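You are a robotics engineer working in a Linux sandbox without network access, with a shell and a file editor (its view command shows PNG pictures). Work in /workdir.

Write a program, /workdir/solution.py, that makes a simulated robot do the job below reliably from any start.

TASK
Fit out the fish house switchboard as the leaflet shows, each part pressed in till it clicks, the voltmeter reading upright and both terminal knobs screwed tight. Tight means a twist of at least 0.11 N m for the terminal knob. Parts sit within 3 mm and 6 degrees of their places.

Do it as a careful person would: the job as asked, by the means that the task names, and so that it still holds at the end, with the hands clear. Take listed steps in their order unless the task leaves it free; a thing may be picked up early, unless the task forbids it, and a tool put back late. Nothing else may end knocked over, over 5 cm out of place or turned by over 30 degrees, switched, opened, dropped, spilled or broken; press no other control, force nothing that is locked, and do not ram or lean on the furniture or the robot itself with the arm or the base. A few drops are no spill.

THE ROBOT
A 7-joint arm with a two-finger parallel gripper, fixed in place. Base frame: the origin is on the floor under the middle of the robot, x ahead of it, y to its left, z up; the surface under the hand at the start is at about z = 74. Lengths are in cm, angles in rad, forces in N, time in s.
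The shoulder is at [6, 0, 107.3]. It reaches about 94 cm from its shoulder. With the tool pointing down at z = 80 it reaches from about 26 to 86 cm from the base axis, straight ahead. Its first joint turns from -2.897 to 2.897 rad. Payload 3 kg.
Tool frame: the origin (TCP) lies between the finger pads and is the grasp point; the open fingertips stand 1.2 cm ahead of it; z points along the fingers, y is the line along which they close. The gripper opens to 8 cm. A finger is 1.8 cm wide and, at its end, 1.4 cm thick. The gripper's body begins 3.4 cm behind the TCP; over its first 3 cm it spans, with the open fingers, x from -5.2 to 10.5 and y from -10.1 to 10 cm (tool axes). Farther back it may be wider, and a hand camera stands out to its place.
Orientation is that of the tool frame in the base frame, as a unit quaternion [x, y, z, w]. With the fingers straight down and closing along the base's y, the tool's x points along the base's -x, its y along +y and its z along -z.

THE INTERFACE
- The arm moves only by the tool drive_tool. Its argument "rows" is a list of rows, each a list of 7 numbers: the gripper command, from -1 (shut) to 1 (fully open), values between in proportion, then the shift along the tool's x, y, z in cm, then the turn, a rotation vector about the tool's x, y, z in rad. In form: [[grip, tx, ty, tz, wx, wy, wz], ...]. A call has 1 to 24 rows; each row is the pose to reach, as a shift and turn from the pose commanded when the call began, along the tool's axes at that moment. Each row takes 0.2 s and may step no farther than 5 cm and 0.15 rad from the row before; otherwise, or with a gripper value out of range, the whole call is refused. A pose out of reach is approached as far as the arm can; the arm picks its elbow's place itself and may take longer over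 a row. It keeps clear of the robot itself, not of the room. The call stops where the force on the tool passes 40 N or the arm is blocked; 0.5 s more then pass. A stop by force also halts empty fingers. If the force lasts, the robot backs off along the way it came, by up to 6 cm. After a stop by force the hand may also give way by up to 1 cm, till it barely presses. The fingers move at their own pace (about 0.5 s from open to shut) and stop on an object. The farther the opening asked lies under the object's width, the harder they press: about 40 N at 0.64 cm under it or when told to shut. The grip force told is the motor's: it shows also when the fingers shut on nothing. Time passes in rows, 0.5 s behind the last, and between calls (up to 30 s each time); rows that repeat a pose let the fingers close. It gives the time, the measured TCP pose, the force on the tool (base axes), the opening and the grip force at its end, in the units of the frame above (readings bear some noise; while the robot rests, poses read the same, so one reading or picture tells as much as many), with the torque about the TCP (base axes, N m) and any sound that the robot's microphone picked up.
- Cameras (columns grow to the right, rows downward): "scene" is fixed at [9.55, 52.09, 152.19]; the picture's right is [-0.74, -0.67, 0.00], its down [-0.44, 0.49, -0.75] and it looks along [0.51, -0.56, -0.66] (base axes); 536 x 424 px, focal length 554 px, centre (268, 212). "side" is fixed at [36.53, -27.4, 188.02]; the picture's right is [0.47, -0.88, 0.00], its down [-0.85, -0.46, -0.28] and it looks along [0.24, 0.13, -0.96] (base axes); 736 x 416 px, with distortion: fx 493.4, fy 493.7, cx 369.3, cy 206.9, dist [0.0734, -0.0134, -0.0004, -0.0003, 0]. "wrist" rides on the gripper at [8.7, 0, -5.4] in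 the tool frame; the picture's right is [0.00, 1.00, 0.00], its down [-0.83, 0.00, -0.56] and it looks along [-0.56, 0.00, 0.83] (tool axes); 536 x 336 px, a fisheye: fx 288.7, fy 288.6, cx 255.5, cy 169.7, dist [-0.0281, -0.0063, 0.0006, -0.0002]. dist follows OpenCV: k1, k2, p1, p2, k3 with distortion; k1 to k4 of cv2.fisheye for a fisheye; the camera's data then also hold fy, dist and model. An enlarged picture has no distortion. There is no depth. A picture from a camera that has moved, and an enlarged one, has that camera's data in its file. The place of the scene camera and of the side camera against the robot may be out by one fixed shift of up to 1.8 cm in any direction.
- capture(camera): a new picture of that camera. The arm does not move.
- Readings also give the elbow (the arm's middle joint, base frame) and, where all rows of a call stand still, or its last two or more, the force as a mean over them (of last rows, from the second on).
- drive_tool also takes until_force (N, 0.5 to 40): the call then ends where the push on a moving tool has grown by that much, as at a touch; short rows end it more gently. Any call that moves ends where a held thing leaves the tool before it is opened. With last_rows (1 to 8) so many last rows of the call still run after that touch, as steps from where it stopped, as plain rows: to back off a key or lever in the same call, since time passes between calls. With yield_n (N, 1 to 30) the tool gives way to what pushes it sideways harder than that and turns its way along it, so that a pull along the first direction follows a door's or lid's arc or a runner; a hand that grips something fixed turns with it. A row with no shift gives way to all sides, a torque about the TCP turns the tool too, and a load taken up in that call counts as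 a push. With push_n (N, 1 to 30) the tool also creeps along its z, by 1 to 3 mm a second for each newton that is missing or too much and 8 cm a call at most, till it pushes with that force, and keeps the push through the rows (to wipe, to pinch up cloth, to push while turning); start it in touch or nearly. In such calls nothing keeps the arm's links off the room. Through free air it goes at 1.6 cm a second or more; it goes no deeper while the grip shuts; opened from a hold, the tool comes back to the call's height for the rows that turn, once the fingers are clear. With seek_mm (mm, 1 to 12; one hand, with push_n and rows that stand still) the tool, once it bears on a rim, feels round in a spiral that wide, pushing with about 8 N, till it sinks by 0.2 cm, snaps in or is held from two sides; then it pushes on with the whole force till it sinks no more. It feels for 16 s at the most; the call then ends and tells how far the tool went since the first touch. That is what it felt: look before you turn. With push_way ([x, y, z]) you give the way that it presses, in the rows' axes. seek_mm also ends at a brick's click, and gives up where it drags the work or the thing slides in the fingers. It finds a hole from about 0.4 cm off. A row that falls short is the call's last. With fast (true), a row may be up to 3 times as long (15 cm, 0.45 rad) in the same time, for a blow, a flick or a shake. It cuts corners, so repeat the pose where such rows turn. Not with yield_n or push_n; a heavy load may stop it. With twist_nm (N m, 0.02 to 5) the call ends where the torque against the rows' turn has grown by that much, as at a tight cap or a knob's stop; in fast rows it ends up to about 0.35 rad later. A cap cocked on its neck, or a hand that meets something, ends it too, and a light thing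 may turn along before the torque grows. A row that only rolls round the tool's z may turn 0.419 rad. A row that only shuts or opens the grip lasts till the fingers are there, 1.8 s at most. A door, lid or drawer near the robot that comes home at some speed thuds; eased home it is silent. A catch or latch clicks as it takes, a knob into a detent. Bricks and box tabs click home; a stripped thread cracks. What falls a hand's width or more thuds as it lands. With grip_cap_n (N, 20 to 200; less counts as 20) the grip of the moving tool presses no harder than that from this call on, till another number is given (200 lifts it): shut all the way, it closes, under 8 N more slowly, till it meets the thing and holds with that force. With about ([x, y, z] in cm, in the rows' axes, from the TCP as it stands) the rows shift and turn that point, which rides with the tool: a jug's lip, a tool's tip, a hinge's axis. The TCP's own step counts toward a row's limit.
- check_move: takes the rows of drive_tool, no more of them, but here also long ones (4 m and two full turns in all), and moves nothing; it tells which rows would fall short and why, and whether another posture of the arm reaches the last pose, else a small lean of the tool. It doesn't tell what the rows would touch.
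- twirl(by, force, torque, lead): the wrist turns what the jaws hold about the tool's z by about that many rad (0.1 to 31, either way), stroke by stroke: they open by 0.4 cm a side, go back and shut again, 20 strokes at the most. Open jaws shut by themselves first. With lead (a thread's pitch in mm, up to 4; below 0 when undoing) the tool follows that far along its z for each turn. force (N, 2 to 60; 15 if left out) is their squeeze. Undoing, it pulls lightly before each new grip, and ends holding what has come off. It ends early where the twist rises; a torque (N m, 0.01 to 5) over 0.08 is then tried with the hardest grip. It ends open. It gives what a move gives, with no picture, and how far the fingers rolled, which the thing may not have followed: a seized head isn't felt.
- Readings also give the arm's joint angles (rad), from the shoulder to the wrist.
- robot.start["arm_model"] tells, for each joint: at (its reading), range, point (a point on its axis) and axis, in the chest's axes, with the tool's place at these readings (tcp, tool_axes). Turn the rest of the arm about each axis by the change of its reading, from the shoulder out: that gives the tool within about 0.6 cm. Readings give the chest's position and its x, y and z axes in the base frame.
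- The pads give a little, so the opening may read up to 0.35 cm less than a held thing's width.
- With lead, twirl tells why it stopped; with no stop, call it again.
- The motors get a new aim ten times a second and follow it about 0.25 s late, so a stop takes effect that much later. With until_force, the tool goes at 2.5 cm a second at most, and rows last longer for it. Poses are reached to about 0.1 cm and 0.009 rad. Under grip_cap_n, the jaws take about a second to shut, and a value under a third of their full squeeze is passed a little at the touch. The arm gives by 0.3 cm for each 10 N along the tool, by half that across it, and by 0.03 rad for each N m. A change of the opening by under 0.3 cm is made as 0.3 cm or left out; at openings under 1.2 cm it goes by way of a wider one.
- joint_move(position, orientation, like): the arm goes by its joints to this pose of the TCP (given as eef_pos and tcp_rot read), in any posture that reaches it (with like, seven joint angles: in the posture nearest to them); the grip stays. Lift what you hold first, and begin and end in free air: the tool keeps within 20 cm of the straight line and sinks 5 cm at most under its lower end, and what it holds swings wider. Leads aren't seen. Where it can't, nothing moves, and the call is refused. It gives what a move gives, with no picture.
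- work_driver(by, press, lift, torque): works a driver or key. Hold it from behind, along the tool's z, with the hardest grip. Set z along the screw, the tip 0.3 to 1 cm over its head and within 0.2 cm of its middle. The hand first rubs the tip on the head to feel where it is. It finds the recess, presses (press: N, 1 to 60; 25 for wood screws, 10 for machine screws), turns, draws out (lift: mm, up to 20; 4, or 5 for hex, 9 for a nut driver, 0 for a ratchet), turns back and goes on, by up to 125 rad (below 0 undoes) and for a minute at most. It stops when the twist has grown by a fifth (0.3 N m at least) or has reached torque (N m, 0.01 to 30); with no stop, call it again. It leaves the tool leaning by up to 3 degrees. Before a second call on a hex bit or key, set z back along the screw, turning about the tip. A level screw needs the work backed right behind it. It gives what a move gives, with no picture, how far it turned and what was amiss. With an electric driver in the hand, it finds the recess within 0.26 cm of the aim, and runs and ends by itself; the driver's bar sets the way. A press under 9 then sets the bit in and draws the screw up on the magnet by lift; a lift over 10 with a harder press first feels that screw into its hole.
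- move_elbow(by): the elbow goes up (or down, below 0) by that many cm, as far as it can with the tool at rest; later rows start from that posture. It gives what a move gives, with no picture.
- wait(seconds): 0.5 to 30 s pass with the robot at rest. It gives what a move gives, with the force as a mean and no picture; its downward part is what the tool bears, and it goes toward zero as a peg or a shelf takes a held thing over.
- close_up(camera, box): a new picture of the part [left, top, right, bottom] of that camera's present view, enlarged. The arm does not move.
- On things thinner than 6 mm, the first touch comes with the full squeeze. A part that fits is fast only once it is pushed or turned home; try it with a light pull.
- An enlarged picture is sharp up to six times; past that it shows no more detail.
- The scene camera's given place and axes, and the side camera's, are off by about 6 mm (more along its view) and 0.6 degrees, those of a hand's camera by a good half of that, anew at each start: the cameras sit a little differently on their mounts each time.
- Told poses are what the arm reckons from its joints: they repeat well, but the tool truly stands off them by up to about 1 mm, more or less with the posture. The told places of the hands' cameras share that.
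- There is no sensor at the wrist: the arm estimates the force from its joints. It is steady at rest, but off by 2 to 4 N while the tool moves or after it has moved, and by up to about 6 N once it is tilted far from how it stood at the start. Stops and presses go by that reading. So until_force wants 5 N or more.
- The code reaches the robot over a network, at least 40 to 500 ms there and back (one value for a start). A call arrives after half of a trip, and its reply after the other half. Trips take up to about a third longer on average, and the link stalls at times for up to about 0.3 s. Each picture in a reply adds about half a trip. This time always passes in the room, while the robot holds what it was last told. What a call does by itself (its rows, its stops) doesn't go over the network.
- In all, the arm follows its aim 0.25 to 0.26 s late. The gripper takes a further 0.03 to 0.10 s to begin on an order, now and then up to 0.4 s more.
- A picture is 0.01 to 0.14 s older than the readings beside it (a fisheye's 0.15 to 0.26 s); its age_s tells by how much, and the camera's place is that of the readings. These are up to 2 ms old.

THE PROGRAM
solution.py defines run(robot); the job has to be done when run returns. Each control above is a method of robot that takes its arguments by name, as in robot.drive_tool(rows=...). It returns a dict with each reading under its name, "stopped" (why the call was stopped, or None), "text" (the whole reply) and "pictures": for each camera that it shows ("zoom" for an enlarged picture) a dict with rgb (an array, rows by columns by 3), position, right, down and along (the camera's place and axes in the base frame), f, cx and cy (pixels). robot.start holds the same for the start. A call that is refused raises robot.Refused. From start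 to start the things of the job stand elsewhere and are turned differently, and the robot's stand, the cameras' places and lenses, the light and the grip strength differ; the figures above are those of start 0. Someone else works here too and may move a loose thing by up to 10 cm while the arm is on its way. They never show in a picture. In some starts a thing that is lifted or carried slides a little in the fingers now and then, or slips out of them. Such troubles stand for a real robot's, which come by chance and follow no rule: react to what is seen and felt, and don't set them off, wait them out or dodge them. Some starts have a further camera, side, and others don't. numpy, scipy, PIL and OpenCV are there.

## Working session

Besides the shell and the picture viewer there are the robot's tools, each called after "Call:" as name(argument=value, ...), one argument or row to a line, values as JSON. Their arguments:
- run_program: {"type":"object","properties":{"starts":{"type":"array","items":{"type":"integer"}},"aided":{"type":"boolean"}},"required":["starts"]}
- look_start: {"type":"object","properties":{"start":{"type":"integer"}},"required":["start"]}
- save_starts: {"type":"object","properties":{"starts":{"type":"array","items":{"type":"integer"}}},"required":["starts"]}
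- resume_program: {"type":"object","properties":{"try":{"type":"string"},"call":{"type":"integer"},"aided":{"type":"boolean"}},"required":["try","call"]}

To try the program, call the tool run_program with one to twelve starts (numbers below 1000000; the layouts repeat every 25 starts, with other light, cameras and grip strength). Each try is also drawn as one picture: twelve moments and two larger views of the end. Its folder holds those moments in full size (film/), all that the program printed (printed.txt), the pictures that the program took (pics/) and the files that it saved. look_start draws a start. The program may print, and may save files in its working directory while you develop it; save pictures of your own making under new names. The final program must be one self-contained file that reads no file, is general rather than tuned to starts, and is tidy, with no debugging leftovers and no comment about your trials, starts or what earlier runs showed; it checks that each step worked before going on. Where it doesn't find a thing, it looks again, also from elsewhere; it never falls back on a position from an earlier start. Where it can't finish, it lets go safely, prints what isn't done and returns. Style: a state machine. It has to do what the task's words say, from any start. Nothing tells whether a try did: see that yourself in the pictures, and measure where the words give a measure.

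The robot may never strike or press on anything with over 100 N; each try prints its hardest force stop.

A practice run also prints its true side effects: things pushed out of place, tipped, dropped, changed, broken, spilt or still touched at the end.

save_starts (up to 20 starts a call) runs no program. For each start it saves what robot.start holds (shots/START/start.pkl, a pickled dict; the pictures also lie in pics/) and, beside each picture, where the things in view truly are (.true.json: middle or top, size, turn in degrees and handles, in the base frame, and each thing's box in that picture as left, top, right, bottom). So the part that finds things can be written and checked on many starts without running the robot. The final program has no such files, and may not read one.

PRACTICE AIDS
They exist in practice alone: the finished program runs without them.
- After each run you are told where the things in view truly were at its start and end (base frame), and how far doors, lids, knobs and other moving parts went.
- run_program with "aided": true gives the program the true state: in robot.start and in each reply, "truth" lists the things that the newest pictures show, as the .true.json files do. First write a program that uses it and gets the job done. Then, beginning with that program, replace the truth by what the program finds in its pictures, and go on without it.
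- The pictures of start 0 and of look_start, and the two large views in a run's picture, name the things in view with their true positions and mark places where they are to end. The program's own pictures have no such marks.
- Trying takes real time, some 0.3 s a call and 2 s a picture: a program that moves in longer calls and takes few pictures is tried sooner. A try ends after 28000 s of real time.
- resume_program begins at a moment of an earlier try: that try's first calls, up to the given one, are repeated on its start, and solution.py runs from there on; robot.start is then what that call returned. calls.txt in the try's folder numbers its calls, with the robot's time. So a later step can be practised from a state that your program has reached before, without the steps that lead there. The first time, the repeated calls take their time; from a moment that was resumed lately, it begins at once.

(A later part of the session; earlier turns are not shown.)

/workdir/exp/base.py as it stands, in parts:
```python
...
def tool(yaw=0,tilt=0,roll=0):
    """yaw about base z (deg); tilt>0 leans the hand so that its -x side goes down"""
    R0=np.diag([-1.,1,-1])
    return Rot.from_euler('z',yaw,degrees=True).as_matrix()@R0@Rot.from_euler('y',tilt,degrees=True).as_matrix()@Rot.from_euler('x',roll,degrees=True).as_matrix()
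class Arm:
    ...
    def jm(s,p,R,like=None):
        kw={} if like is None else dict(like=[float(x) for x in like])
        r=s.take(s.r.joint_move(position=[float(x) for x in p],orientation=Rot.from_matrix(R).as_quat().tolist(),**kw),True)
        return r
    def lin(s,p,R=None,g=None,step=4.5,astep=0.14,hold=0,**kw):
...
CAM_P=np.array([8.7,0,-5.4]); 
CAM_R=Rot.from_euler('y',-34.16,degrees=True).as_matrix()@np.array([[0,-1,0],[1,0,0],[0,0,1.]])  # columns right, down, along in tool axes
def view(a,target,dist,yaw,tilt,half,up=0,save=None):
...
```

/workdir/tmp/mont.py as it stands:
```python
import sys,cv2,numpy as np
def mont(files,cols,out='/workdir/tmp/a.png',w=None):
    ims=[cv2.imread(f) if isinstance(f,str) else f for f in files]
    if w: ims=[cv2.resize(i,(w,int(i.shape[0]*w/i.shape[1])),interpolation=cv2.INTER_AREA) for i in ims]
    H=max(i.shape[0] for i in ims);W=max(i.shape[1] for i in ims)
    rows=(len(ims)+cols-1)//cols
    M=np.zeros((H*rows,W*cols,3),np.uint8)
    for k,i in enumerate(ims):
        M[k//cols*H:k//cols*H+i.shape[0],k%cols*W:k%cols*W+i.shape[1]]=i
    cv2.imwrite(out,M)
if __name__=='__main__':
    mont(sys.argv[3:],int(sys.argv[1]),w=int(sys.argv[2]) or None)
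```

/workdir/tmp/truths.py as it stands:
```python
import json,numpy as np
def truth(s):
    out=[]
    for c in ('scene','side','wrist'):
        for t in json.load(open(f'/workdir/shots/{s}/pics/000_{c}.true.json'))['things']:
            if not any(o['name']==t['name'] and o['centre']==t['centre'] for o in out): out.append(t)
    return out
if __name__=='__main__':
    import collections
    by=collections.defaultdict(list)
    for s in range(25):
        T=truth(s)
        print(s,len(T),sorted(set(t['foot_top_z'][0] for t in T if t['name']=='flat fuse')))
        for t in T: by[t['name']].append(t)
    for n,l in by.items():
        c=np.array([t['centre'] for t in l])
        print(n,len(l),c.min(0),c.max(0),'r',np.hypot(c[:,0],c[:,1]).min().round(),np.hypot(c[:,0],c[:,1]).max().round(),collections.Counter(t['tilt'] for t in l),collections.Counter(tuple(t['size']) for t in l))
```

Call:
run_program(
  starts=[0],
)

```text
start 0: the program ran to its end; ended at 35 s after 27 calls; force stops 0; side effects: none; picture: runs/006_start0/film.png
truly, at the start (base frame, cm): flat fuse middle [78.1, -4.2, 74.2], turned -166.0 degrees; flat fuse middle [48.3, -33.3, 74.2], turned 114.0 degrees; flat fuse middle [45.8, -25.9, 74.2], turned 135.0 degrees; flat fuse middle [60.9, -29.1, 74.2], turned -113.0 degrees; flat fuse middle [36.9, -34.1, 74.2], turned 130.0 degrees; flat fuse middle [43.3, -31.7, 74.2], turned 55.0 degrees; fuse cover middle [75.9, -32.7, 75.2], turned -67.0 degrees; cube relay middle [46.9, 8.7, 75.4], turned -149.0 degrees; cube relay middle [78.0, 18.3, 75.4], turned 0.0 degrees; rocker switch middle [46.2, -0.1, 75.2], turned -107.0 degrees; rocker switch middle [68.6, 14.0, 75.2], turned 137.0 degrees; rocker switch middle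 [51.8, -26.7, 75.2], turned 37.0 degrees; voltmeter middle [79.3, 3.4, 75.8], turned 41.0 degrees; usb charger middle [59.8, 25.5, 75.8], turned -153.0 degrees; power outlet middle [59.8, 5.4, 75.8], turned -8.0 degrees; dome lamp middle [87.9, 25.1, 75.7], turned -157.0 degrees
truly, at the end (base frame, cm): flat fuse middle [78.1, -4.2, 74.2], turned -166.0 degrees; flat fuse middle [48.3, -33.3, 74.2], turned 114.0 degrees; flat fuse middle [45.8, -25.9, 74.2], turned 135.0 degrees; flat fuse middle [60.9, -29.1, 74.2], turned -113.0 degrees; flat fuse middle [36.9, -34.1, 74.2], turned 130.0 degrees; flat fuse middle [43.3, -31.7, 74.2], turned 55.0 degrees; fuse cover middle [75.9, -32.7, 75.2], turned -67.0 degrees; cube relay middle [46.9, 8.7, 75.4], turned -149.0 degrees; cube relay middle [78.0, 18.3, 75.4], turned 0.0 degrees; rocker switch middle [46.2, -0.1, 75.2], turned -107.0 degrees; rocker switch middle [68.6, 14.0, 75.2], turned 137.0 degrees; rocker switch middle [51.8, -26.7, 75.2], turned 37.0 degrees; voltmeter middle [79.3, 3.4, 75.8], turned 41.0 degrees; usb charger middle [59.8, 25.5, 75.8], turned -153.0 degrees; power outlet middle [59.8, 5.4, 75.8], turned -8.0 degrees; dome lamp middle [87.9, 25.1, 75.7], turned -157.0 degrees
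```

```bash
cd /workdir; d=$(ls -d runs/* | tail -1); ls . $d;  python3 tmp/mont.py 3 0 $(ls $d/pics/*zoom.png | sed -n '1,6p')
```

```text
.:
exp
pics
runs
shots
solution.py
start0
tmp

runs/006_start0:
calls.txt
e2.pkl
film
film.png
pics
printed.txt
solution.py
```

View /workdir/tmp/a.png

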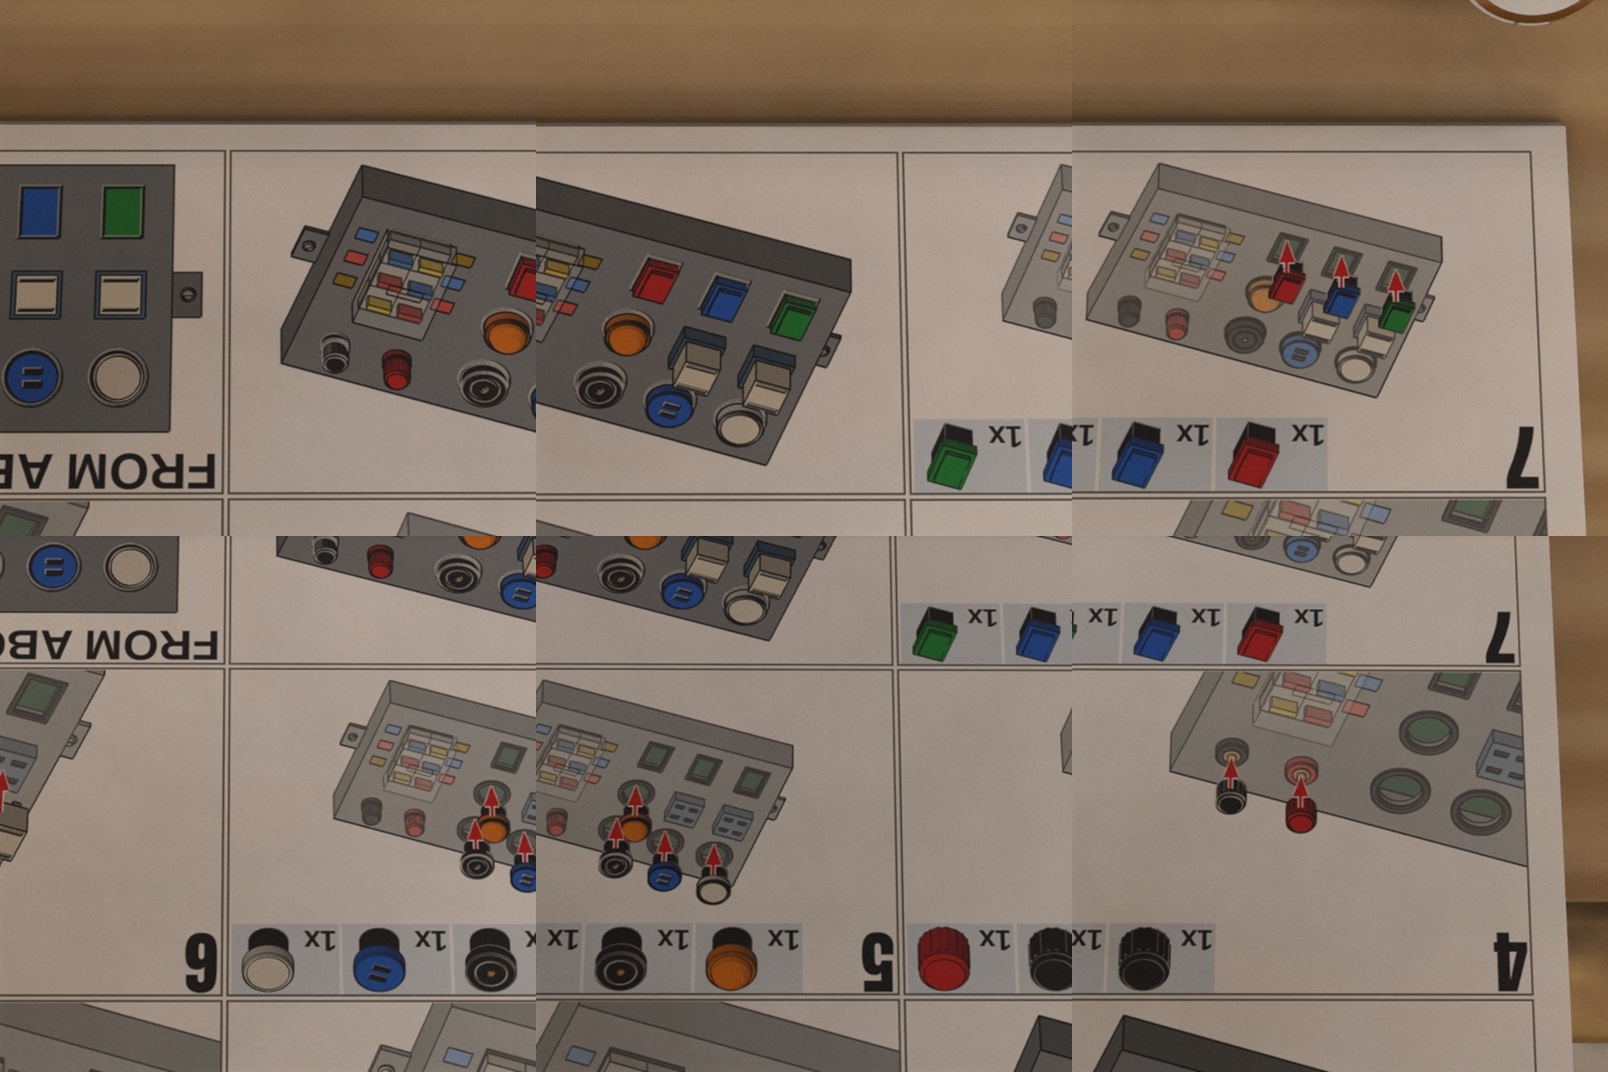

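```bash
cd /workdir; d=$(ls -d runs/* | tail -1); python3 tmp/mont.py 3 0 $(ls $d/pics/*zoom.png | sed -n '7,12p')
```

```text
(no output)
```

View /workdir/tmp/a.png

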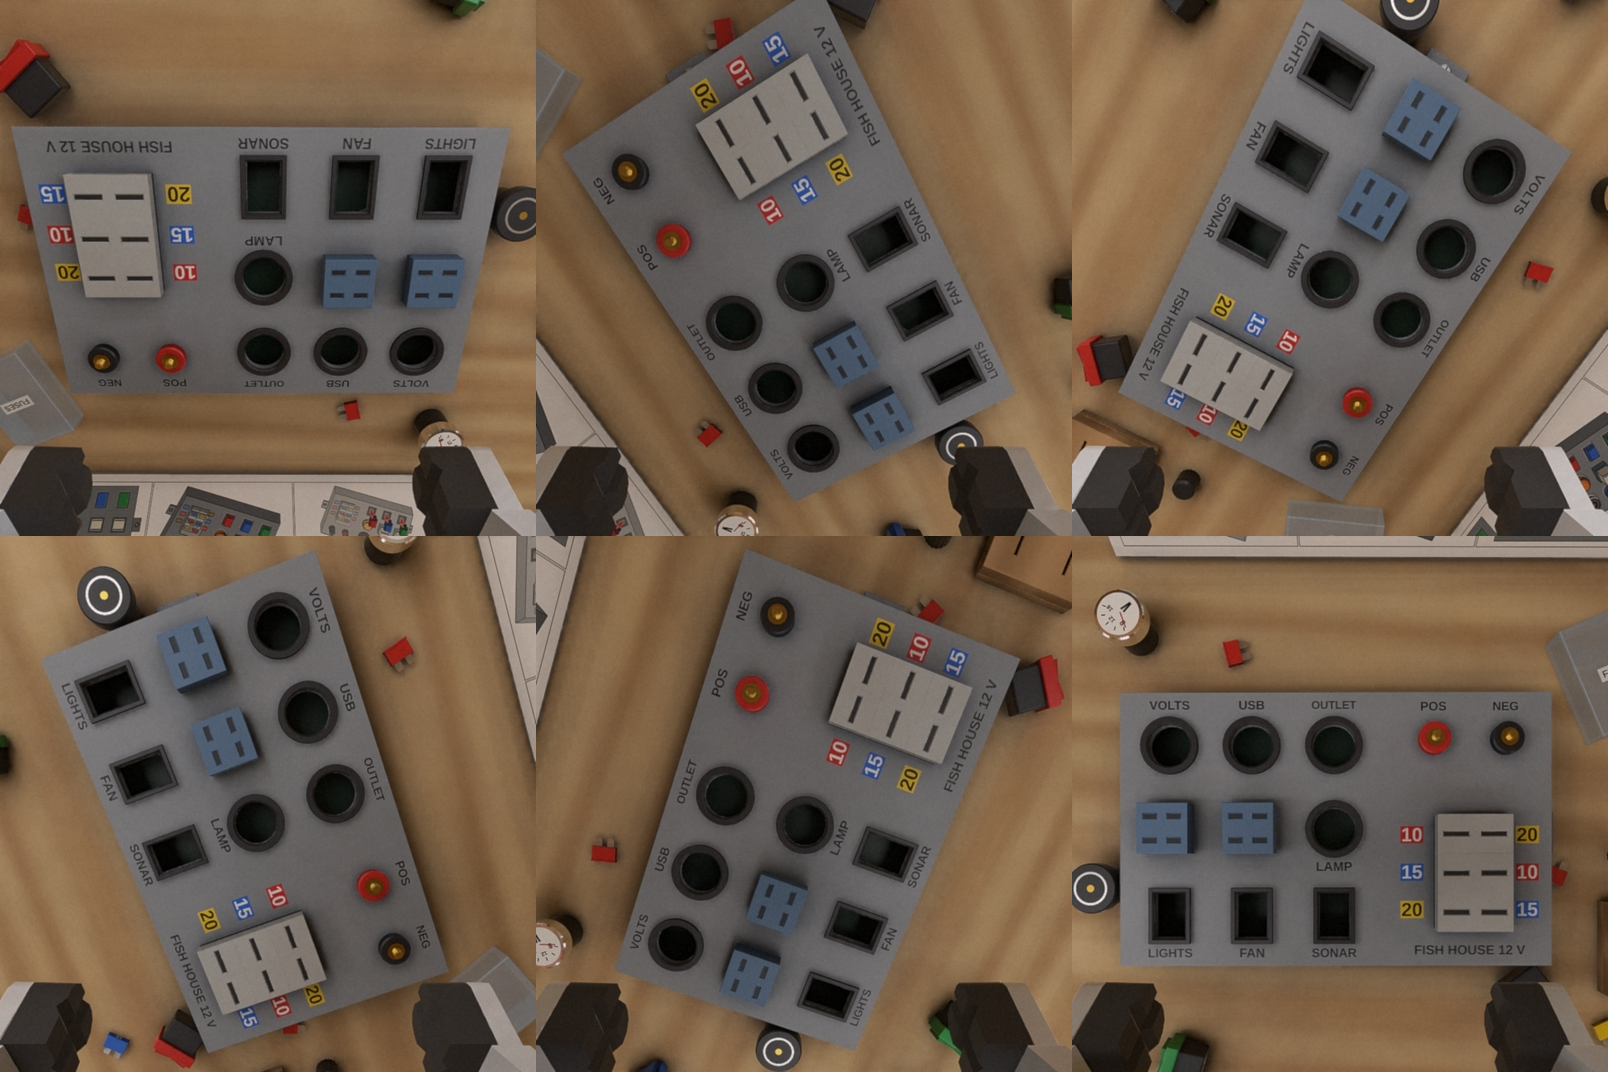

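```bash
cd /workdir; python3 -c "
import sys; sys.path.insert(0,'tmp')
from truths import truth
for s in (6,):
  for t in truth(s): print(t['name'],t['centre'],t['yaw'])
"
cat > exp/e3.py <<'E'
def run(robot):
    a=Arm(robot); S=[]
    T=robot.close_up(camera='side',box=[0,0,736,416])['truth']
    T+= [t for t in robot.start['truth'] if t not in T]
    a.jm([50,-12,100],tool(0,0))
    for name in ('flat fuse','cube relay','rocker switch','dome lamp','voltmeter','usb charger','power outlet','fuse cover'):
        t=min([t for t in T if t['name']==name],key=lambda t:abs(np.hypot(*t['centre'][:2])-50))
        c=t['centre']; half={'flat fuse':2.0,'fuse cover':6.5}.get(name,3.4)
        for yaw,tilt in ((t['yaw']+90,34),(t['yaw']+90,-22),(t['yaw'],-22),(t['yaw']+180,-22),(t['yaw']-90,-22),(t['yaw']-45,-10)):
            yaw=(yaw+180)%360-180
            R=tool(yaw,tilt); Rc=R@CAM_R; dist=24
            p=np.array(c)-dist*Rc@np.array([0,-np.sin(.05),np.cos(.05)])-R@CAM_P
            if p[0]>74: continue
            try:
                a.lin(a.p+[0,0,max(0,97-a.p[2])])
                a.jm([p[0],p[1],max(97,p[2])],R)
                pic=view(a,c,dist,yaw,tilt,half,up=0.05,save=S); pic['name']=name; pic['truth']=t
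                print(len(S),name,yaw,tilt,a.last['stopped'])
            except robot.Refused as e: print(name,yaw,e)
    pickle.dump(S,open('e3.pkl','wb'))
E
cat exp/base.py exp/e3.py > solution.py
```

```text
flat fuse [40.5, -0.6, 74.2] 164.0
flat fuse [50.4, 8.3, 74.2] -146.0
flat fuse [61.2, -32.0, 74.2] 96.0
flat fuse [76.9, -0.5, 74.2] 111.0
flat fuse [82.6, -23.8, 74.2] 150.0
flat fuse [41.7, 15.5, 74.2] -43.0
fuse cover [75.2, -12.1, 75.2] -143.0
cube relay [79.1, 7.0, 75.4] -157.0
cube relay [79.1, 16.2, 75.4] 179.0
rocker switch [48.4, 16.7, 75.2] -166.0
rocker switch [69.0, 45.3, 75.2] -163.0
rocker switch [49.1, 23.1, 75.2] -146.0
voltmeter [78.0, 46.9, 75.8] 42.0
usb charger [71.2, 29.1, 75.8] -83.0
power outlet [79.0, 23.9, 75.8] 105.0
dome lamp [54.4, 31.2, 75.7] 84.0
```

Call:
run_program(
  starts=[6],
  aided=true,
)

```text
start 6: the program ran to its end; ended at 215 s after 116 calls; force stops 0; side effects: none; picture: runs/007_start6/film.png
truly, at the start (base frame, cm): flat fuse middle [40.5, -0.6, 74.2], turned 164.0 degrees; flat fuse middle [50.4, 8.3, 74.2], turned -146.0 degrees; flat fuse middle [61.2, -32.0, 74.2], turned 96.0 degrees; flat fuse middle [76.9, -0.5, 74.2], turned 111.0 degrees; flat fuse middle [82.6, -23.8, 74.2], turned 150.0 degrees; flat fuse middle [41.7, 15.5, 74.2], turned -43.0 degrees; fuse cover middle [75.2, -12.1, 75.2], turned -143.0 degrees; cube relay middle [79.1, 7.0, 75.4], turned -157.0 degrees; cube relay middle [79.1, 16.2, 75.4], turned 179.0 degrees; rocker switch middle [48.4, 16.7, 75.2], turned -166.0 degrees; rocker switch middle [69.0, 45.3, 75.2], turned -163.0 degrees; rocker switch middle [49.1, 23.1, 75.2], turned -146.0 degrees; voltmeter middle [78.0, 46.9, 75.8],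 turned 42.0 degrees; usb charger middle [71.2, 29.1, 75.8], turned -83.0 degrees; power outlet middle [79.0, 23.9, 75.8], turned 105.0 degrees; dome lamp middle [54.4, 31.2, 75.7], turned 84.0 degrees
truly, at the end (base frame, cm): flat fuse middle [40.5, -0.6, 74.2], turned 164.0 degrees; flat fuse middle [50.4, 8.3, 74.2], turned -146.0 degrees; flat fuse middle [61.2, -32.0, 74.2], turned 96.0 degrees; flat fuse middle [76.9, -0.5, 74.2], turned 111.0 degrees; flat fuse middle [82.6, -23.8, 74.2], turned 150.0 degrees; flat fuse middle [41.7, 15.5, 74.2], turned -43.0 degrees; fuse cover middle [75.2, -12.1, 75.2], turned -143.0 degrees; cube relay middle [79.1, 7.0, 75.4], turned -157.0 degrees; cube relay middle [79.1, 16.2, 75.4], turned 179.0 degrees; rocker switch middle [48.4, 16.7, 75.2], turned -166.0 degrees; rocker switch middle [69.0, 45.3, 75.2], turned -163.0 degrees; rocker switch middle [49.1, 23.1, 75.2], turned -146.0 degrees; voltmeter middle [78.0, 46.9, 75.8], turned 42.0 degrees; usb charger middle [71.2, 29.1, 75.8], turned -83.0 degrees; power outlet middle [79.0, 23.9, 75.8], turned 105.0 degrees; dome lamp middle [54.4, 31.2, 75.7], turned 84.0 degrees
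1 flat fuse -56.0 34 None
2 flat fuse -56.0 -22 None
3 flat fuse -146.0 -22 None
4 flat fuse 34.0 -22 None
5 flat fuse 124.0 -22 None
6 flat fuse 169.0 -10 None
7 cube relay 23.0 -22 None
8 rocker switch -76.0 34 None
9 rocker switch -76.0 -22 None
10 rocker switch -166.0 -22 None
11 rocker switch 14.0 -22 None
12 rocker switch 104.0 -22 None
13 rocker switch 149.0 -10 None
14 dome lamp 174.0 34 None
15 dome lamp 174.0 -22 None
16 dome lamp 84.0 -22 None
17 dome lamp -96.0 -22 None
18 dome lamp -6.0 -22 None
19 dome lamp 39.0 -10 None
20 voltmeter 42.0 -22 None
voltmeter -48.0 it found no way there; nothing moved
21 voltmeter -3.0 -10 None
22 usb charger 7.0 -22 None
23 usb charger -83.0 -22 None
24 usb charger 97.0 -22 None
25 power outlet -165.0 34 None
26 power outlet 15.0 -22 None
27 fuse cover -53.0 -22 None
28 fuse cover 37.0 -22 None
```

```bash
cd /workdir; d=$(ls -d runs/* | tail -1); echo $d; cat $d/printed.txt | cut -c1-60 | paste - - -; python3 tmp/mont.py 4 402 $(ls $d/pics/*zoom.png | sed -n '2,17p')
```

```text
runs/007_start6
1 flat fuse -56.0 34 None	2 flat fuse -56.0 -22 None	3 flat fuse -146.0 -22 None
4 flat fuse 34.0 -22 None	5 flat fuse 124.0 -22 None	6 flat fuse 169.0 -10 None
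7 cube relay 23.0 -22 None	8 rocker switch -76.0 34 None	9 rocker switch -76.0 -22 None
10 rocker switch -166.0 -22 None	11 rocker switch 14.0 -22 None	12 rocker switch 104.0 -22 None
13 rocker switch 149.0 -10 None	14 dome lamp 174.0 34 None	15 dome lamp 174.0 -22 None
16 dome lamp 84.0 -22 None	17 dome lamp -96.0 -22 None	18 dome lamp -6.0 -22 None
19 dome lamp 39.0 -10 None	20 voltmeter 42.0 -22 None	voltmeter -48.0 it found no way there; nothing moved
21 voltmeter -3.0 -10 None	22 usb charger 7.0 -22 None	23 usb charger -83.0 -22 None
24 usb charger 97.0 -22 None	25 power outlet -165.0 34 None	26 power outlet 15.0 -22 None
27 fuse cover -53.0 -22 None	28 fuse cover 37.0 -22 None	
```

View /workdir/tmp/a.png

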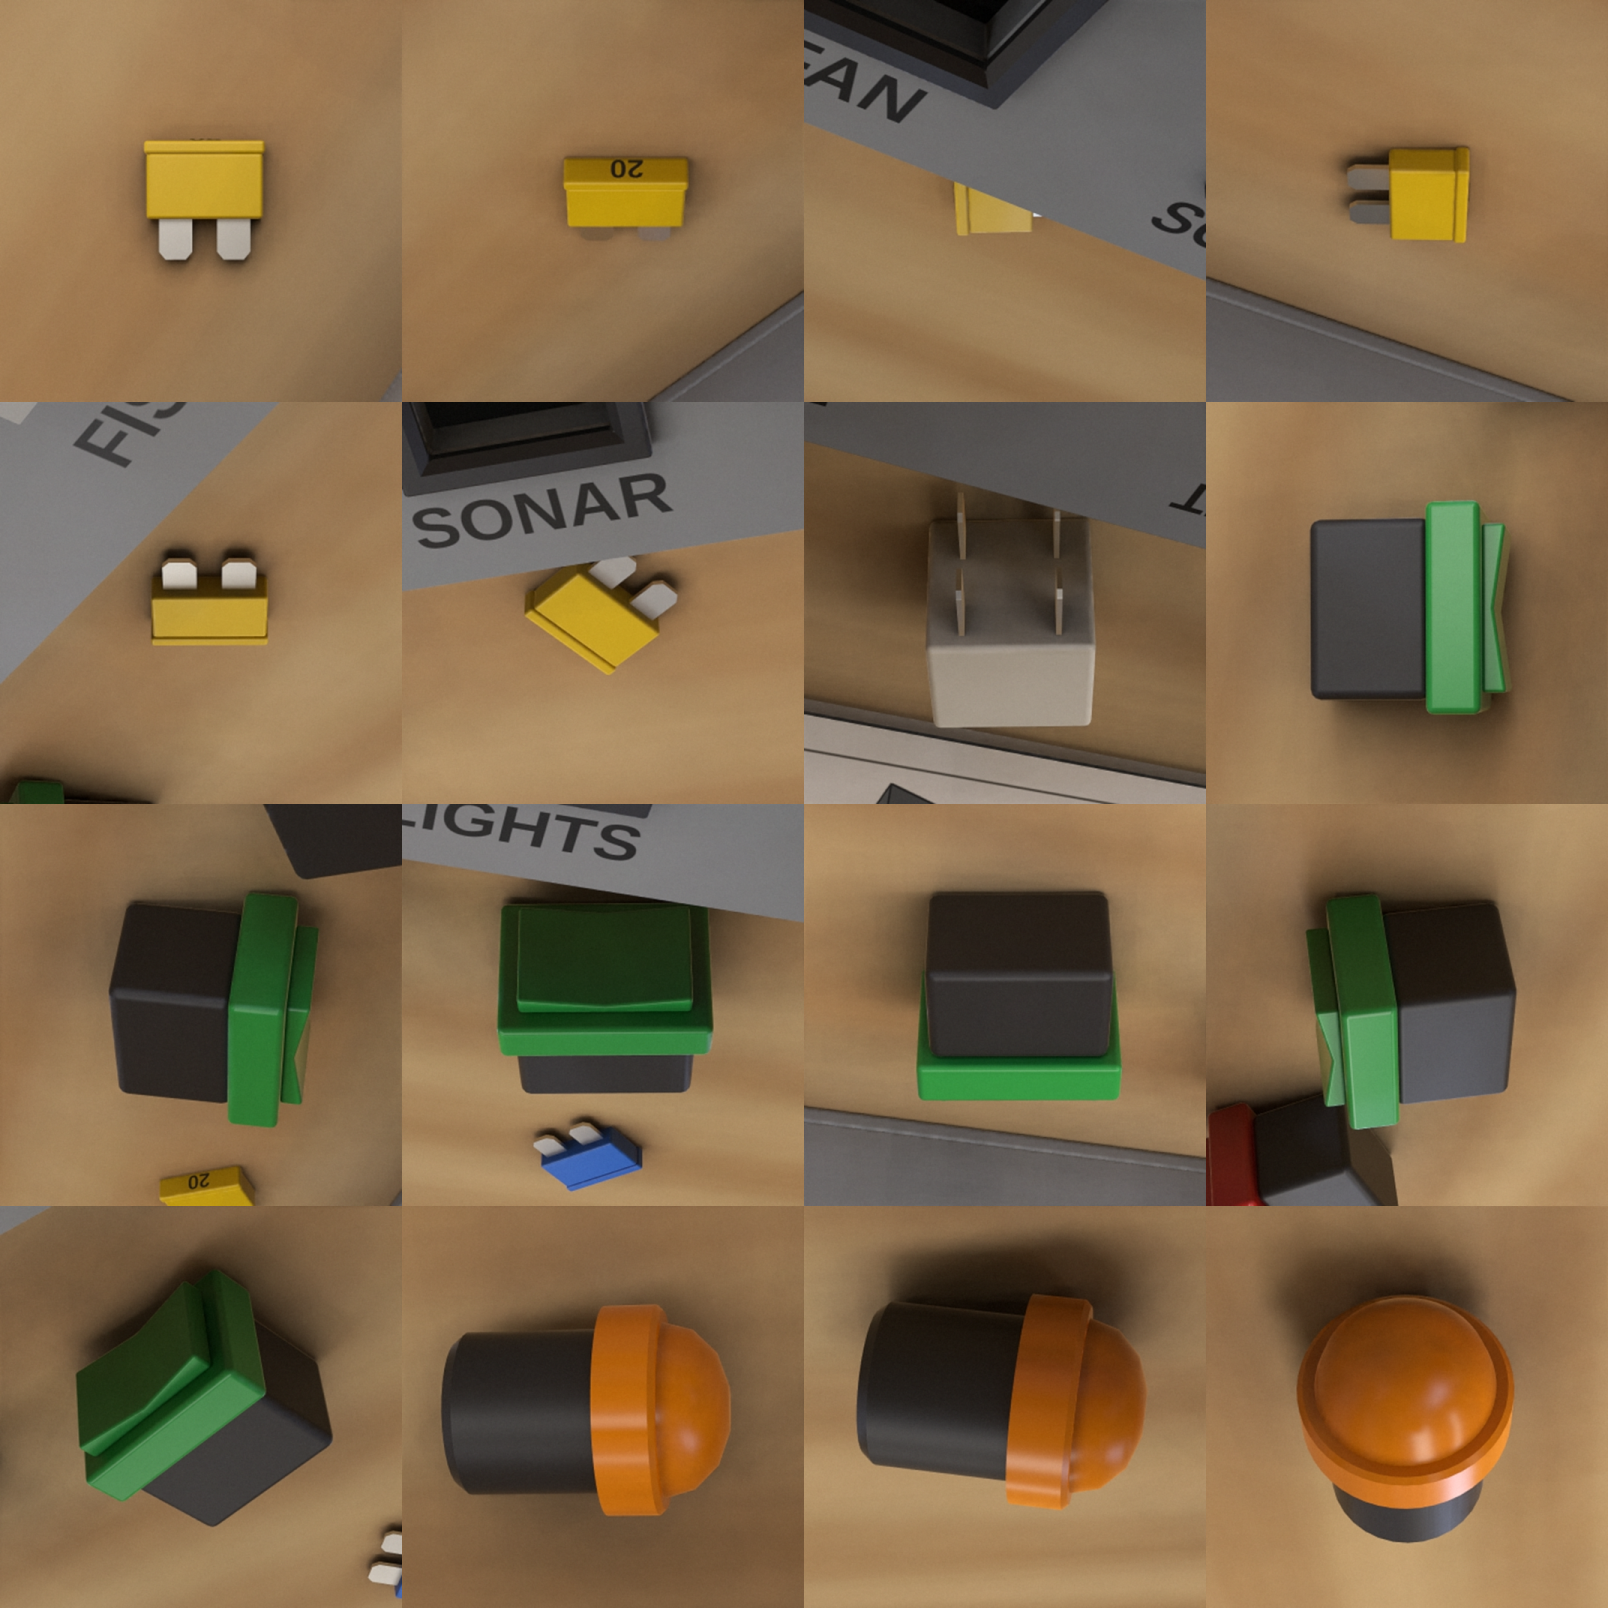

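```bash
cd /workdir; d=$(ls -d runs/* | tail -1); python3 tmp/mont.py 4 402 $(ls $d/pics/*zoom.png | sed -n '18p;21,24p;26,29p' | head -9 | sed -n '1,4p;6,9p')
```

```text
(no output)
```

View /workdir/tmp/a.png

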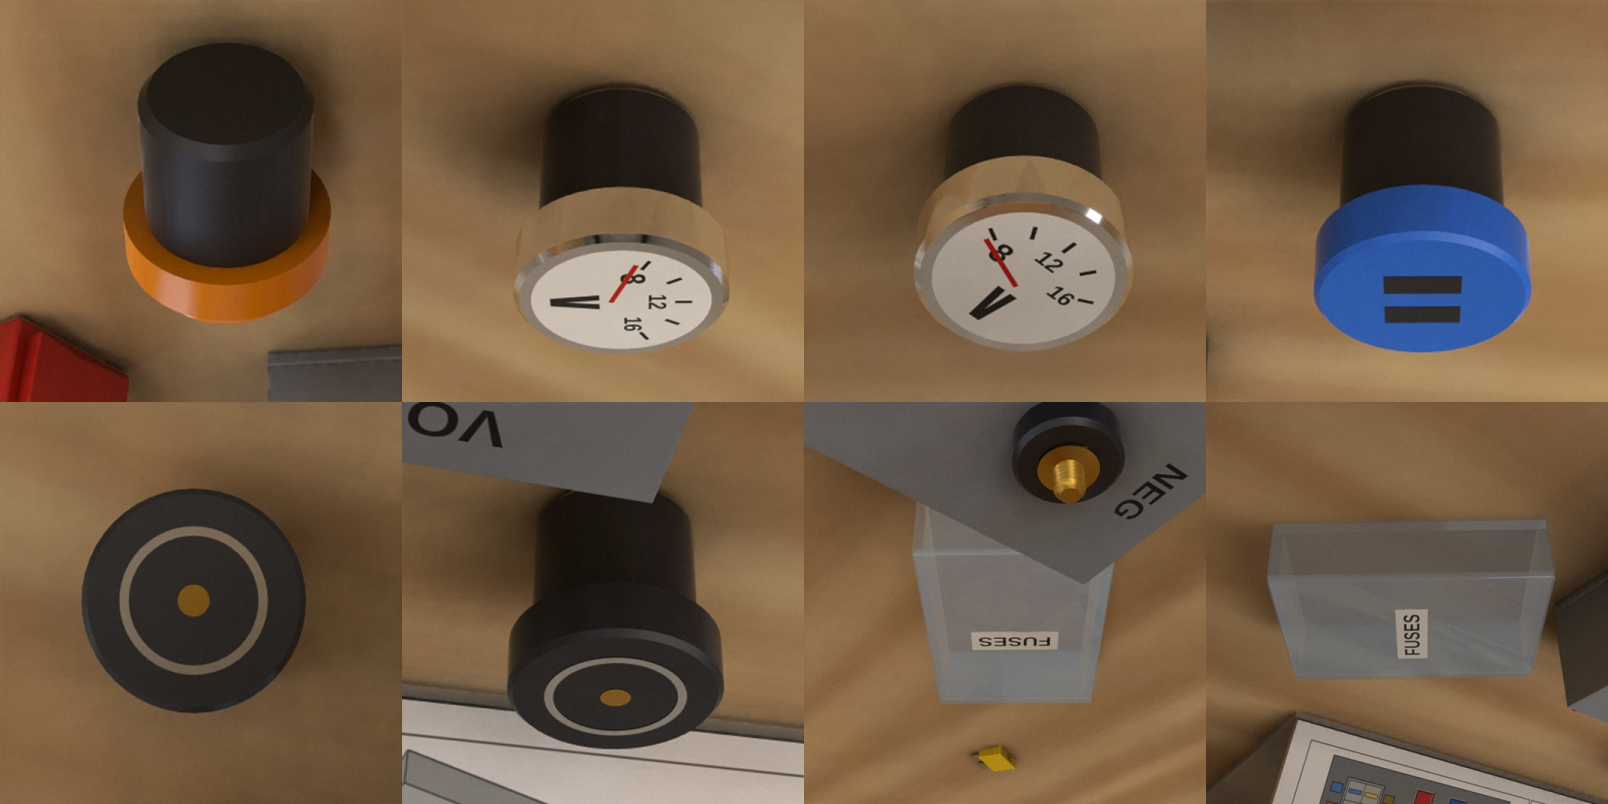

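```bash
cd /workdir
cat > tmp/ik0.py <<'E'
import numpy as np,pickle,sys
sys.path.insert(0,'/workdir/tmp')
from truths import truth
from scipy.spatial.transform import Rotation as Rot
np.set_printoptions(precision=2,suppress=True,linewidth=200)
for s in (0,1,12):
    m=pickle.load(open(f'/workdir/shots/{s}/start.pkl','rb'))['arm_model']
    P=np.array(m['point']);A=np.array(m['axis']);t=np.array(m['tcp']);R=np.array(m['tool_axes']).T
    for j in range(6,-1,-1):
        Q=Rot.from_rotvec(-A[j]*m['at'][j]).as_matrix()
        P[j+1:]=(P[j+1:]-P[j])@Q.T+P[j];A[j+1:]=A[j+1:]@Q.T;t=Q@(t-P[j])+P[j];R=Q@R
    if s==0: print(P,A,t,R,sep='\n')
    else: print(t,m['range'])
L=[]
for s in range(25):
    for t in truth(s):
        c=t['centre']; L.append((round(float(np.hypot(c[0]-6,c[1])),1),s,t['name'],c[:2]))
L.sort(reverse=True)
for l in L[:22]: print(l)
print([l[0] for l in L[22:60]]); print(L[-4:])
E
python3 tmp/ik0.py
```

```text
[[ 6.    0.    0.  ]
 [ 6.    0.    0.  ]
 [ 6.   -0.   31.6 ]
 [14.25 -0.   31.6 ]
 [ 5.99  0.   70.  ]
 [ 5.99  0.   70.  ]
 [-2.81 -0.01 80.7 ]]
[[ 0.  0.  1.]
 [ 0.  1.  0.]
 [ 0.  0.  1.]
 [ 0.  1. -0.]
 [-0.  0.  1.]
 [ 0.  1.  0.]
 [-0.  0.  1.]]
[-2.81 -0.01 90.7 ]
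[[ 1. -0. -0.]
 [ 0.  1.  0.]
 [ 0. -0.  1.]]
[-2.81 -0.01 90.7 ] [[-2.86234, 2.86234], [-1.72788, 1.72788], [-2.86234, 2.86234], [0.10472, 3.03687], [-2.86234, 2.86234], [-0.57596, 3.12414], [-3.64774, 2.07694]]
[-2.78 -0.01 90.71] [[-2.86234, 2.86234], [-1.72788, 1.72788], [-2.86234, 2.86234], [0.10472, 3.03687], [-2.86234, 2.86234], [-0.57596, 3.12414], [-3.64774, 2.07694]]
(89.4, 3, 'cube relay', [84.6, 42.7])
(89.2, 2, 'dome lamp', [72.3, 59.6])
(88.9, 10, 'voltmeter', [93.9, 13.0])
(88.6, 5, 'power outlet', [73.3, 57.6])
(88.5, 24, 'dome lamp', [82.7, 44.1])
(88.5, 12, 'voltmeter', [90.1, 27.5])
(87.7, 15, 'dome lamp', [66.8, 63.2])
(87.4, 22, 'voltmeter', [85.2, 36.9])
(87.3, 11, 'voltmeter', [87.3, 31.9])
(86.7, 8, 'cube relay', [77.8, 48.6])
(86.2, 23, 'power outlet', [88.6, -24.7])
(86.1, 10, 'flat fuse', [78.9, -45.8])
(86.0, 19, 'power outlet', [60.0, 66.9])
(85.9, 14, 'power outlet', [74.0, 52.5])
(85.9, 6, 'voltmeter', [78.0, 46.9])
(85.8, 16, 'flat fuse', [82.8, -38.3])
(85.8, 16, 'cube relay', [84.4, 34.9])
(85.7, 0, 'dome lamp', [87.9, 25.1])
(85.6, 21, 'voltmeter', [78.8, 45.1])
(85.4, 8, 'flat fuse', [87.8, -24.7])
(85.3, 19, 'voltmeter', [85.0, 32.1])
(85.3, 14, 'rocker switch', [77.3, 46.9])
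[85.0, 85.0, 85.0, 84.7, 84.6, 84.5, 84.3, 84.2, 84.1, 83.9, 83.9, 83.8, 83.7, 83.7, 83.3, 82.7, 82.5, 82.4, 82.1, 81.9, 81.9, 81.6, 81.4, 81.3, 81.1, 80.8, 80.6, 80.2, 80.2, 80.2, 80.2, 80.2, 80.2, 79.9, 79.8, 79.7, 79.7, 79.6]
[(32.1, 14, 'flat fuse', [37.9, 4.0]), (31.8, 14, 'flat fuse', [35.7, -11.3]), (29.4, 22, 'fuse cover', [35.2, -3.4]), (27.4, 17, 'usb charger', [30.6, 12.1])]
```

```bash
cd /workdir; mkdir -p src; cat > src/a_geom.py <<'E'
"""Fits out the fish house switchboard in the leaflet's order.

Lengths are in cm and poses are 4 x 4 matrices. Everything is found with the wrist
camera, by laying known shapes over its pictures.
"""
import itertools
import re
from dataclasses import dataclass, field

import cv2
import numpy as np
from scipy import ndimage
from scipy.spatial.transform import Rotation

X, Y, Z = np.eye(3)


# ---------------------------------------------------------------- poses

def pose(place=(0, 0, 0), axes=None):
    out = np.eye(4)
    out[:3, 3] = place
    if axes is not None:
        out[:3, :3] = axes
    return out


def turn(axis, degrees):
    return pose(axes=Rotation.from_rotvec(np.asarray(axis, float) * np.radians(degrees)).as_matrix())


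def nudge(six):
    """The pose given by a shift and a rotation vector."""
    return pose(six[:3], Rotation.from_rotvec(six[3:]).as_matrix())


def as_six(transform):
    return np.r_[transform[:3, 3], Rotation.from_matrix(transform[:3, :3]).as_rotvec()]


def inverse(transform):
    back = transform[:3, :3].T
    return pose(-back @ transform[:3, 3], back)


def apply(transform, points):
    return np.asarray(points, float) @ transform[:3, :3].T + transform[:3, 3]


def raised(transform, by):
    return pose(by * Z) @ transform


def unit(vectors):
    return vectors / np.maximum(np.linalg.norm(vectors, axis=-1, keepdims=True), 1e-12)


def heading(vector):
    return np.degrees(np.arctan2(vector[1], vector[0]))


def wrapped(degrees):
    return (degrees + 180) % 360 - 180


def angle_between(a, b):
    return np.degrees(np.arccos(np.clip(unit(a) @ unit(b), -1, 1)))


# ---------------------------------------------------------------- solids

class Solid:
    """A convex body of one paint: a stack of rings with equally many corners."""

    def __init__(self, rings, paint, fillet=0.0):
        rings = np.asarray(rings, float)
        self.rings, self.paint, self.fillet = rings, paint, fillet
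        levels, corners = rings.shape[:2]
        self.points = rings.reshape(-1, 3)
        self.middle = self.points.mean(0)
        self.radius = np.linalg.norm(self.points - self.middle, axis=1).max()
        onward = np.roll(rings, -1, axis=1)
        sides = np.cross(onward[:-1] - rings[:-1], rings[1:] - rings[:-1]).reshape(-1, 3)
        cap = np.cross(rings[0], onward[0]).sum(0)
        normals = unit(np.vstack([sides, cap, cap]))
        anchors = np.vstack([rings[:-1].reshape(-1, 3), rings[0, 0], rings[-1, 0]])
        self.normals = normals * np.sign(((anchors - self.middle) * normals).sum(1))[:, None]
        self.offsets = (anchors * self.normals).sum(1)

        index = np.arange(levels * corners).reshape(levels, corners)
        walls = index[:-1]
        below = np.vstack([np.full(corners, len(sides)), walls])
        above = np.vstack([walls, np.full(corners, len(sides) + 1)])
        around = np.stack([index, np.roll(index, -1, 1), below, above], -1)
        upward = np.stack([walls, index[1:], np.roll(walls, 1, 1), walls], -1)
        self.is_print = np.linalg.norm(rings[-1].mean(0) - rings[0].mean(0)) < 0.02
        self.edges = around[-1] if self.is_print else np.vstack([around.reshape(-1, 4), upward.reshape(-1, 4)])

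    def moved(self, transform, paint=None):
        return Solid(apply(transform, self.rings), paint or self.paint, self.fillet)

    def hit(self, origin, rays):
        """How far each ray runs before it enters the body (infinite for a miss)."""
        out = np.full(len(rays), np.inf)
        gap = self.middle - origin
        near = gap @ gap - (rays @ gap) ** 2 < self.radius ** 2
        slope = rays[near] @ self.normals.T
        reach = (self.offsets - self.normals @ origin) / np.where(np.abs(slope) < 1e-9, 1e-9, slope)
        enter = np.where(slope <= -1e-9, reach, -np.inf).max(1)
        leave = np.where(slope > -1e-9, reach, np.inf).min(1)
        out[near] = np.where((enter < leave) & (enter > 0), enter, np.inf)
        return out

    def distance(self, points):
        """Distance of the points from the nearest face's plane, below zero inside."""
        return (points @ self.normals.T - self.offsets).max(-1)


def prism(outline, low, high, paint, fillet=0.0):
    outline = np.asarray(outline, float)
    return Solid([np.c_[outline, np.full(len(outline), z)] for z in (low, high)], paint, fillet)


def box(at, size, low, high, paint, fillet=0.0):
    return prism(np.add(at, np.multiply([(-1, -1), (1, -1), (1, 1), (-1, 1)], size) / 2), low, high, paint, fillet)


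def lathe(at, profile, paint, corners=32):
    """A round body from its (radius, height) pairs."""
    angles = np.arange(corners) * 2 * np.pi / corners
    circle = np.c_[np.cos(angles), np.sin(angles)]
    return Solid([np.c_[np.add(at, r * circle), np.full(corners, z)] for r, z in profile], paint)


def patch(at, size, height, paint):
    """A flat print: a rectangle, or a disc where the size is one number."""
    if np.ndim(size) == 0:
        return lathe(at, [(size / 2, height), (size / 2, height + 0.004)], paint)
    return box(at, size, height, height + 0.004, paint)


def moved(solids, transform, paint=None):
    return [solid.moved(transform, paint) for solid in solids]


def cast(solids, origin, rays):
    """For each ray, the index of the first solid that it meets (or -1) and the distance."""
    depths = np.array([solid.hit(origin, rays) for solid in solids])
    depth = depths.min(0)
    return np.where(np.isfinite(depth), depths.argmin(0), -1), depth


E
cat > tmp/tri.py <<'E'
import pickle,sys
exec(open('/workdir/src/a_geom.py').read())
np.set_printoptions(precision=2,suppress=True,linewidth=200)
S=pickle.load(open('runs/006_start0/e2.pkl','rb'))[6:]
M=[]
for p in S:
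    C=pose(p['position'],np.c_[p['right'],p['down'],p['along']]); M.append(as_six(inverse(pose(p['tp'],p['tR']))@C))
print(np.array(M).mean(0)*1000,np.array(M).std(0)*1000)
def ray(k,u,v):
    p=S[k]; u-=536*(k%3); v-=536*(k//3)
    return p['position'],unit(p['along']+p['right']*(u-p['cx'])/p['f']+p['down']*(v-p['cy'])/p['f'])
def tri(obs):
    A=0;b=0
    for o in obs:
        c,d=ray(*o);Q=np.eye(3)-np.outer(d,d);A=A+Q;b=b+Q@c
    return np.linalg.solve(A,b)
P={'FL':[(0,510,128),(1,1015,392),(3,42,660),(4,855,1050),(5,1120,965)],
'FR':[(0,12,127),(2,1118,394),(3,209,1053),(4,1020,658),(5,1551,966)],
'BL':[(0,456,392),(1,797,500),(2,1571,151),(3,316,549),(4,616,968),(5,1120,692)],
'BR':[(0,70,392),(1,563,154),(2,1340,500),(3,449,973),(4,747,549),(5,1551,692)],
'blkFL':[(0,151,173),(1,847,133),(2,1194,317),(3,197,949),(4,940,763),(5,1437,931)],
'blkBR':[(0,85,297),(1,696,122),(2,1256,431),(3,326,980),(4,858,643),(5,1514,813)],
'rel2FL':[(0,378,259),(5,1222,853),(4,790,937),(3,208,777)],
'stud':[(0,171,362),(1,674,241),(2,1357,406),(3,373,888),(4,750,692),(5,1437,735)]}
for k,o in P.items(): print(k,tri(o))
E
python3 tmp/tri.py
```

```text
[ 8643.2     10.56 -5330.33  -467.63  -467.19  1518.98] [30.22 25.09 22.24  1.1   1.15  1.3 ]
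FL [54.51  3.11 77.77]
FR [ 54.54 -26.8   78.4 ]
BL [73.56  3.24 77.52]
BR [ 73.46 -27.04  77.88]
blkFL [ 57.   -18.85  78.67]
blkBR [ 64.79 -23.77  79.62]
rel2FL [62.18 -6.23 83.49]
stud [ 70.1  -18.74  79.07]
```

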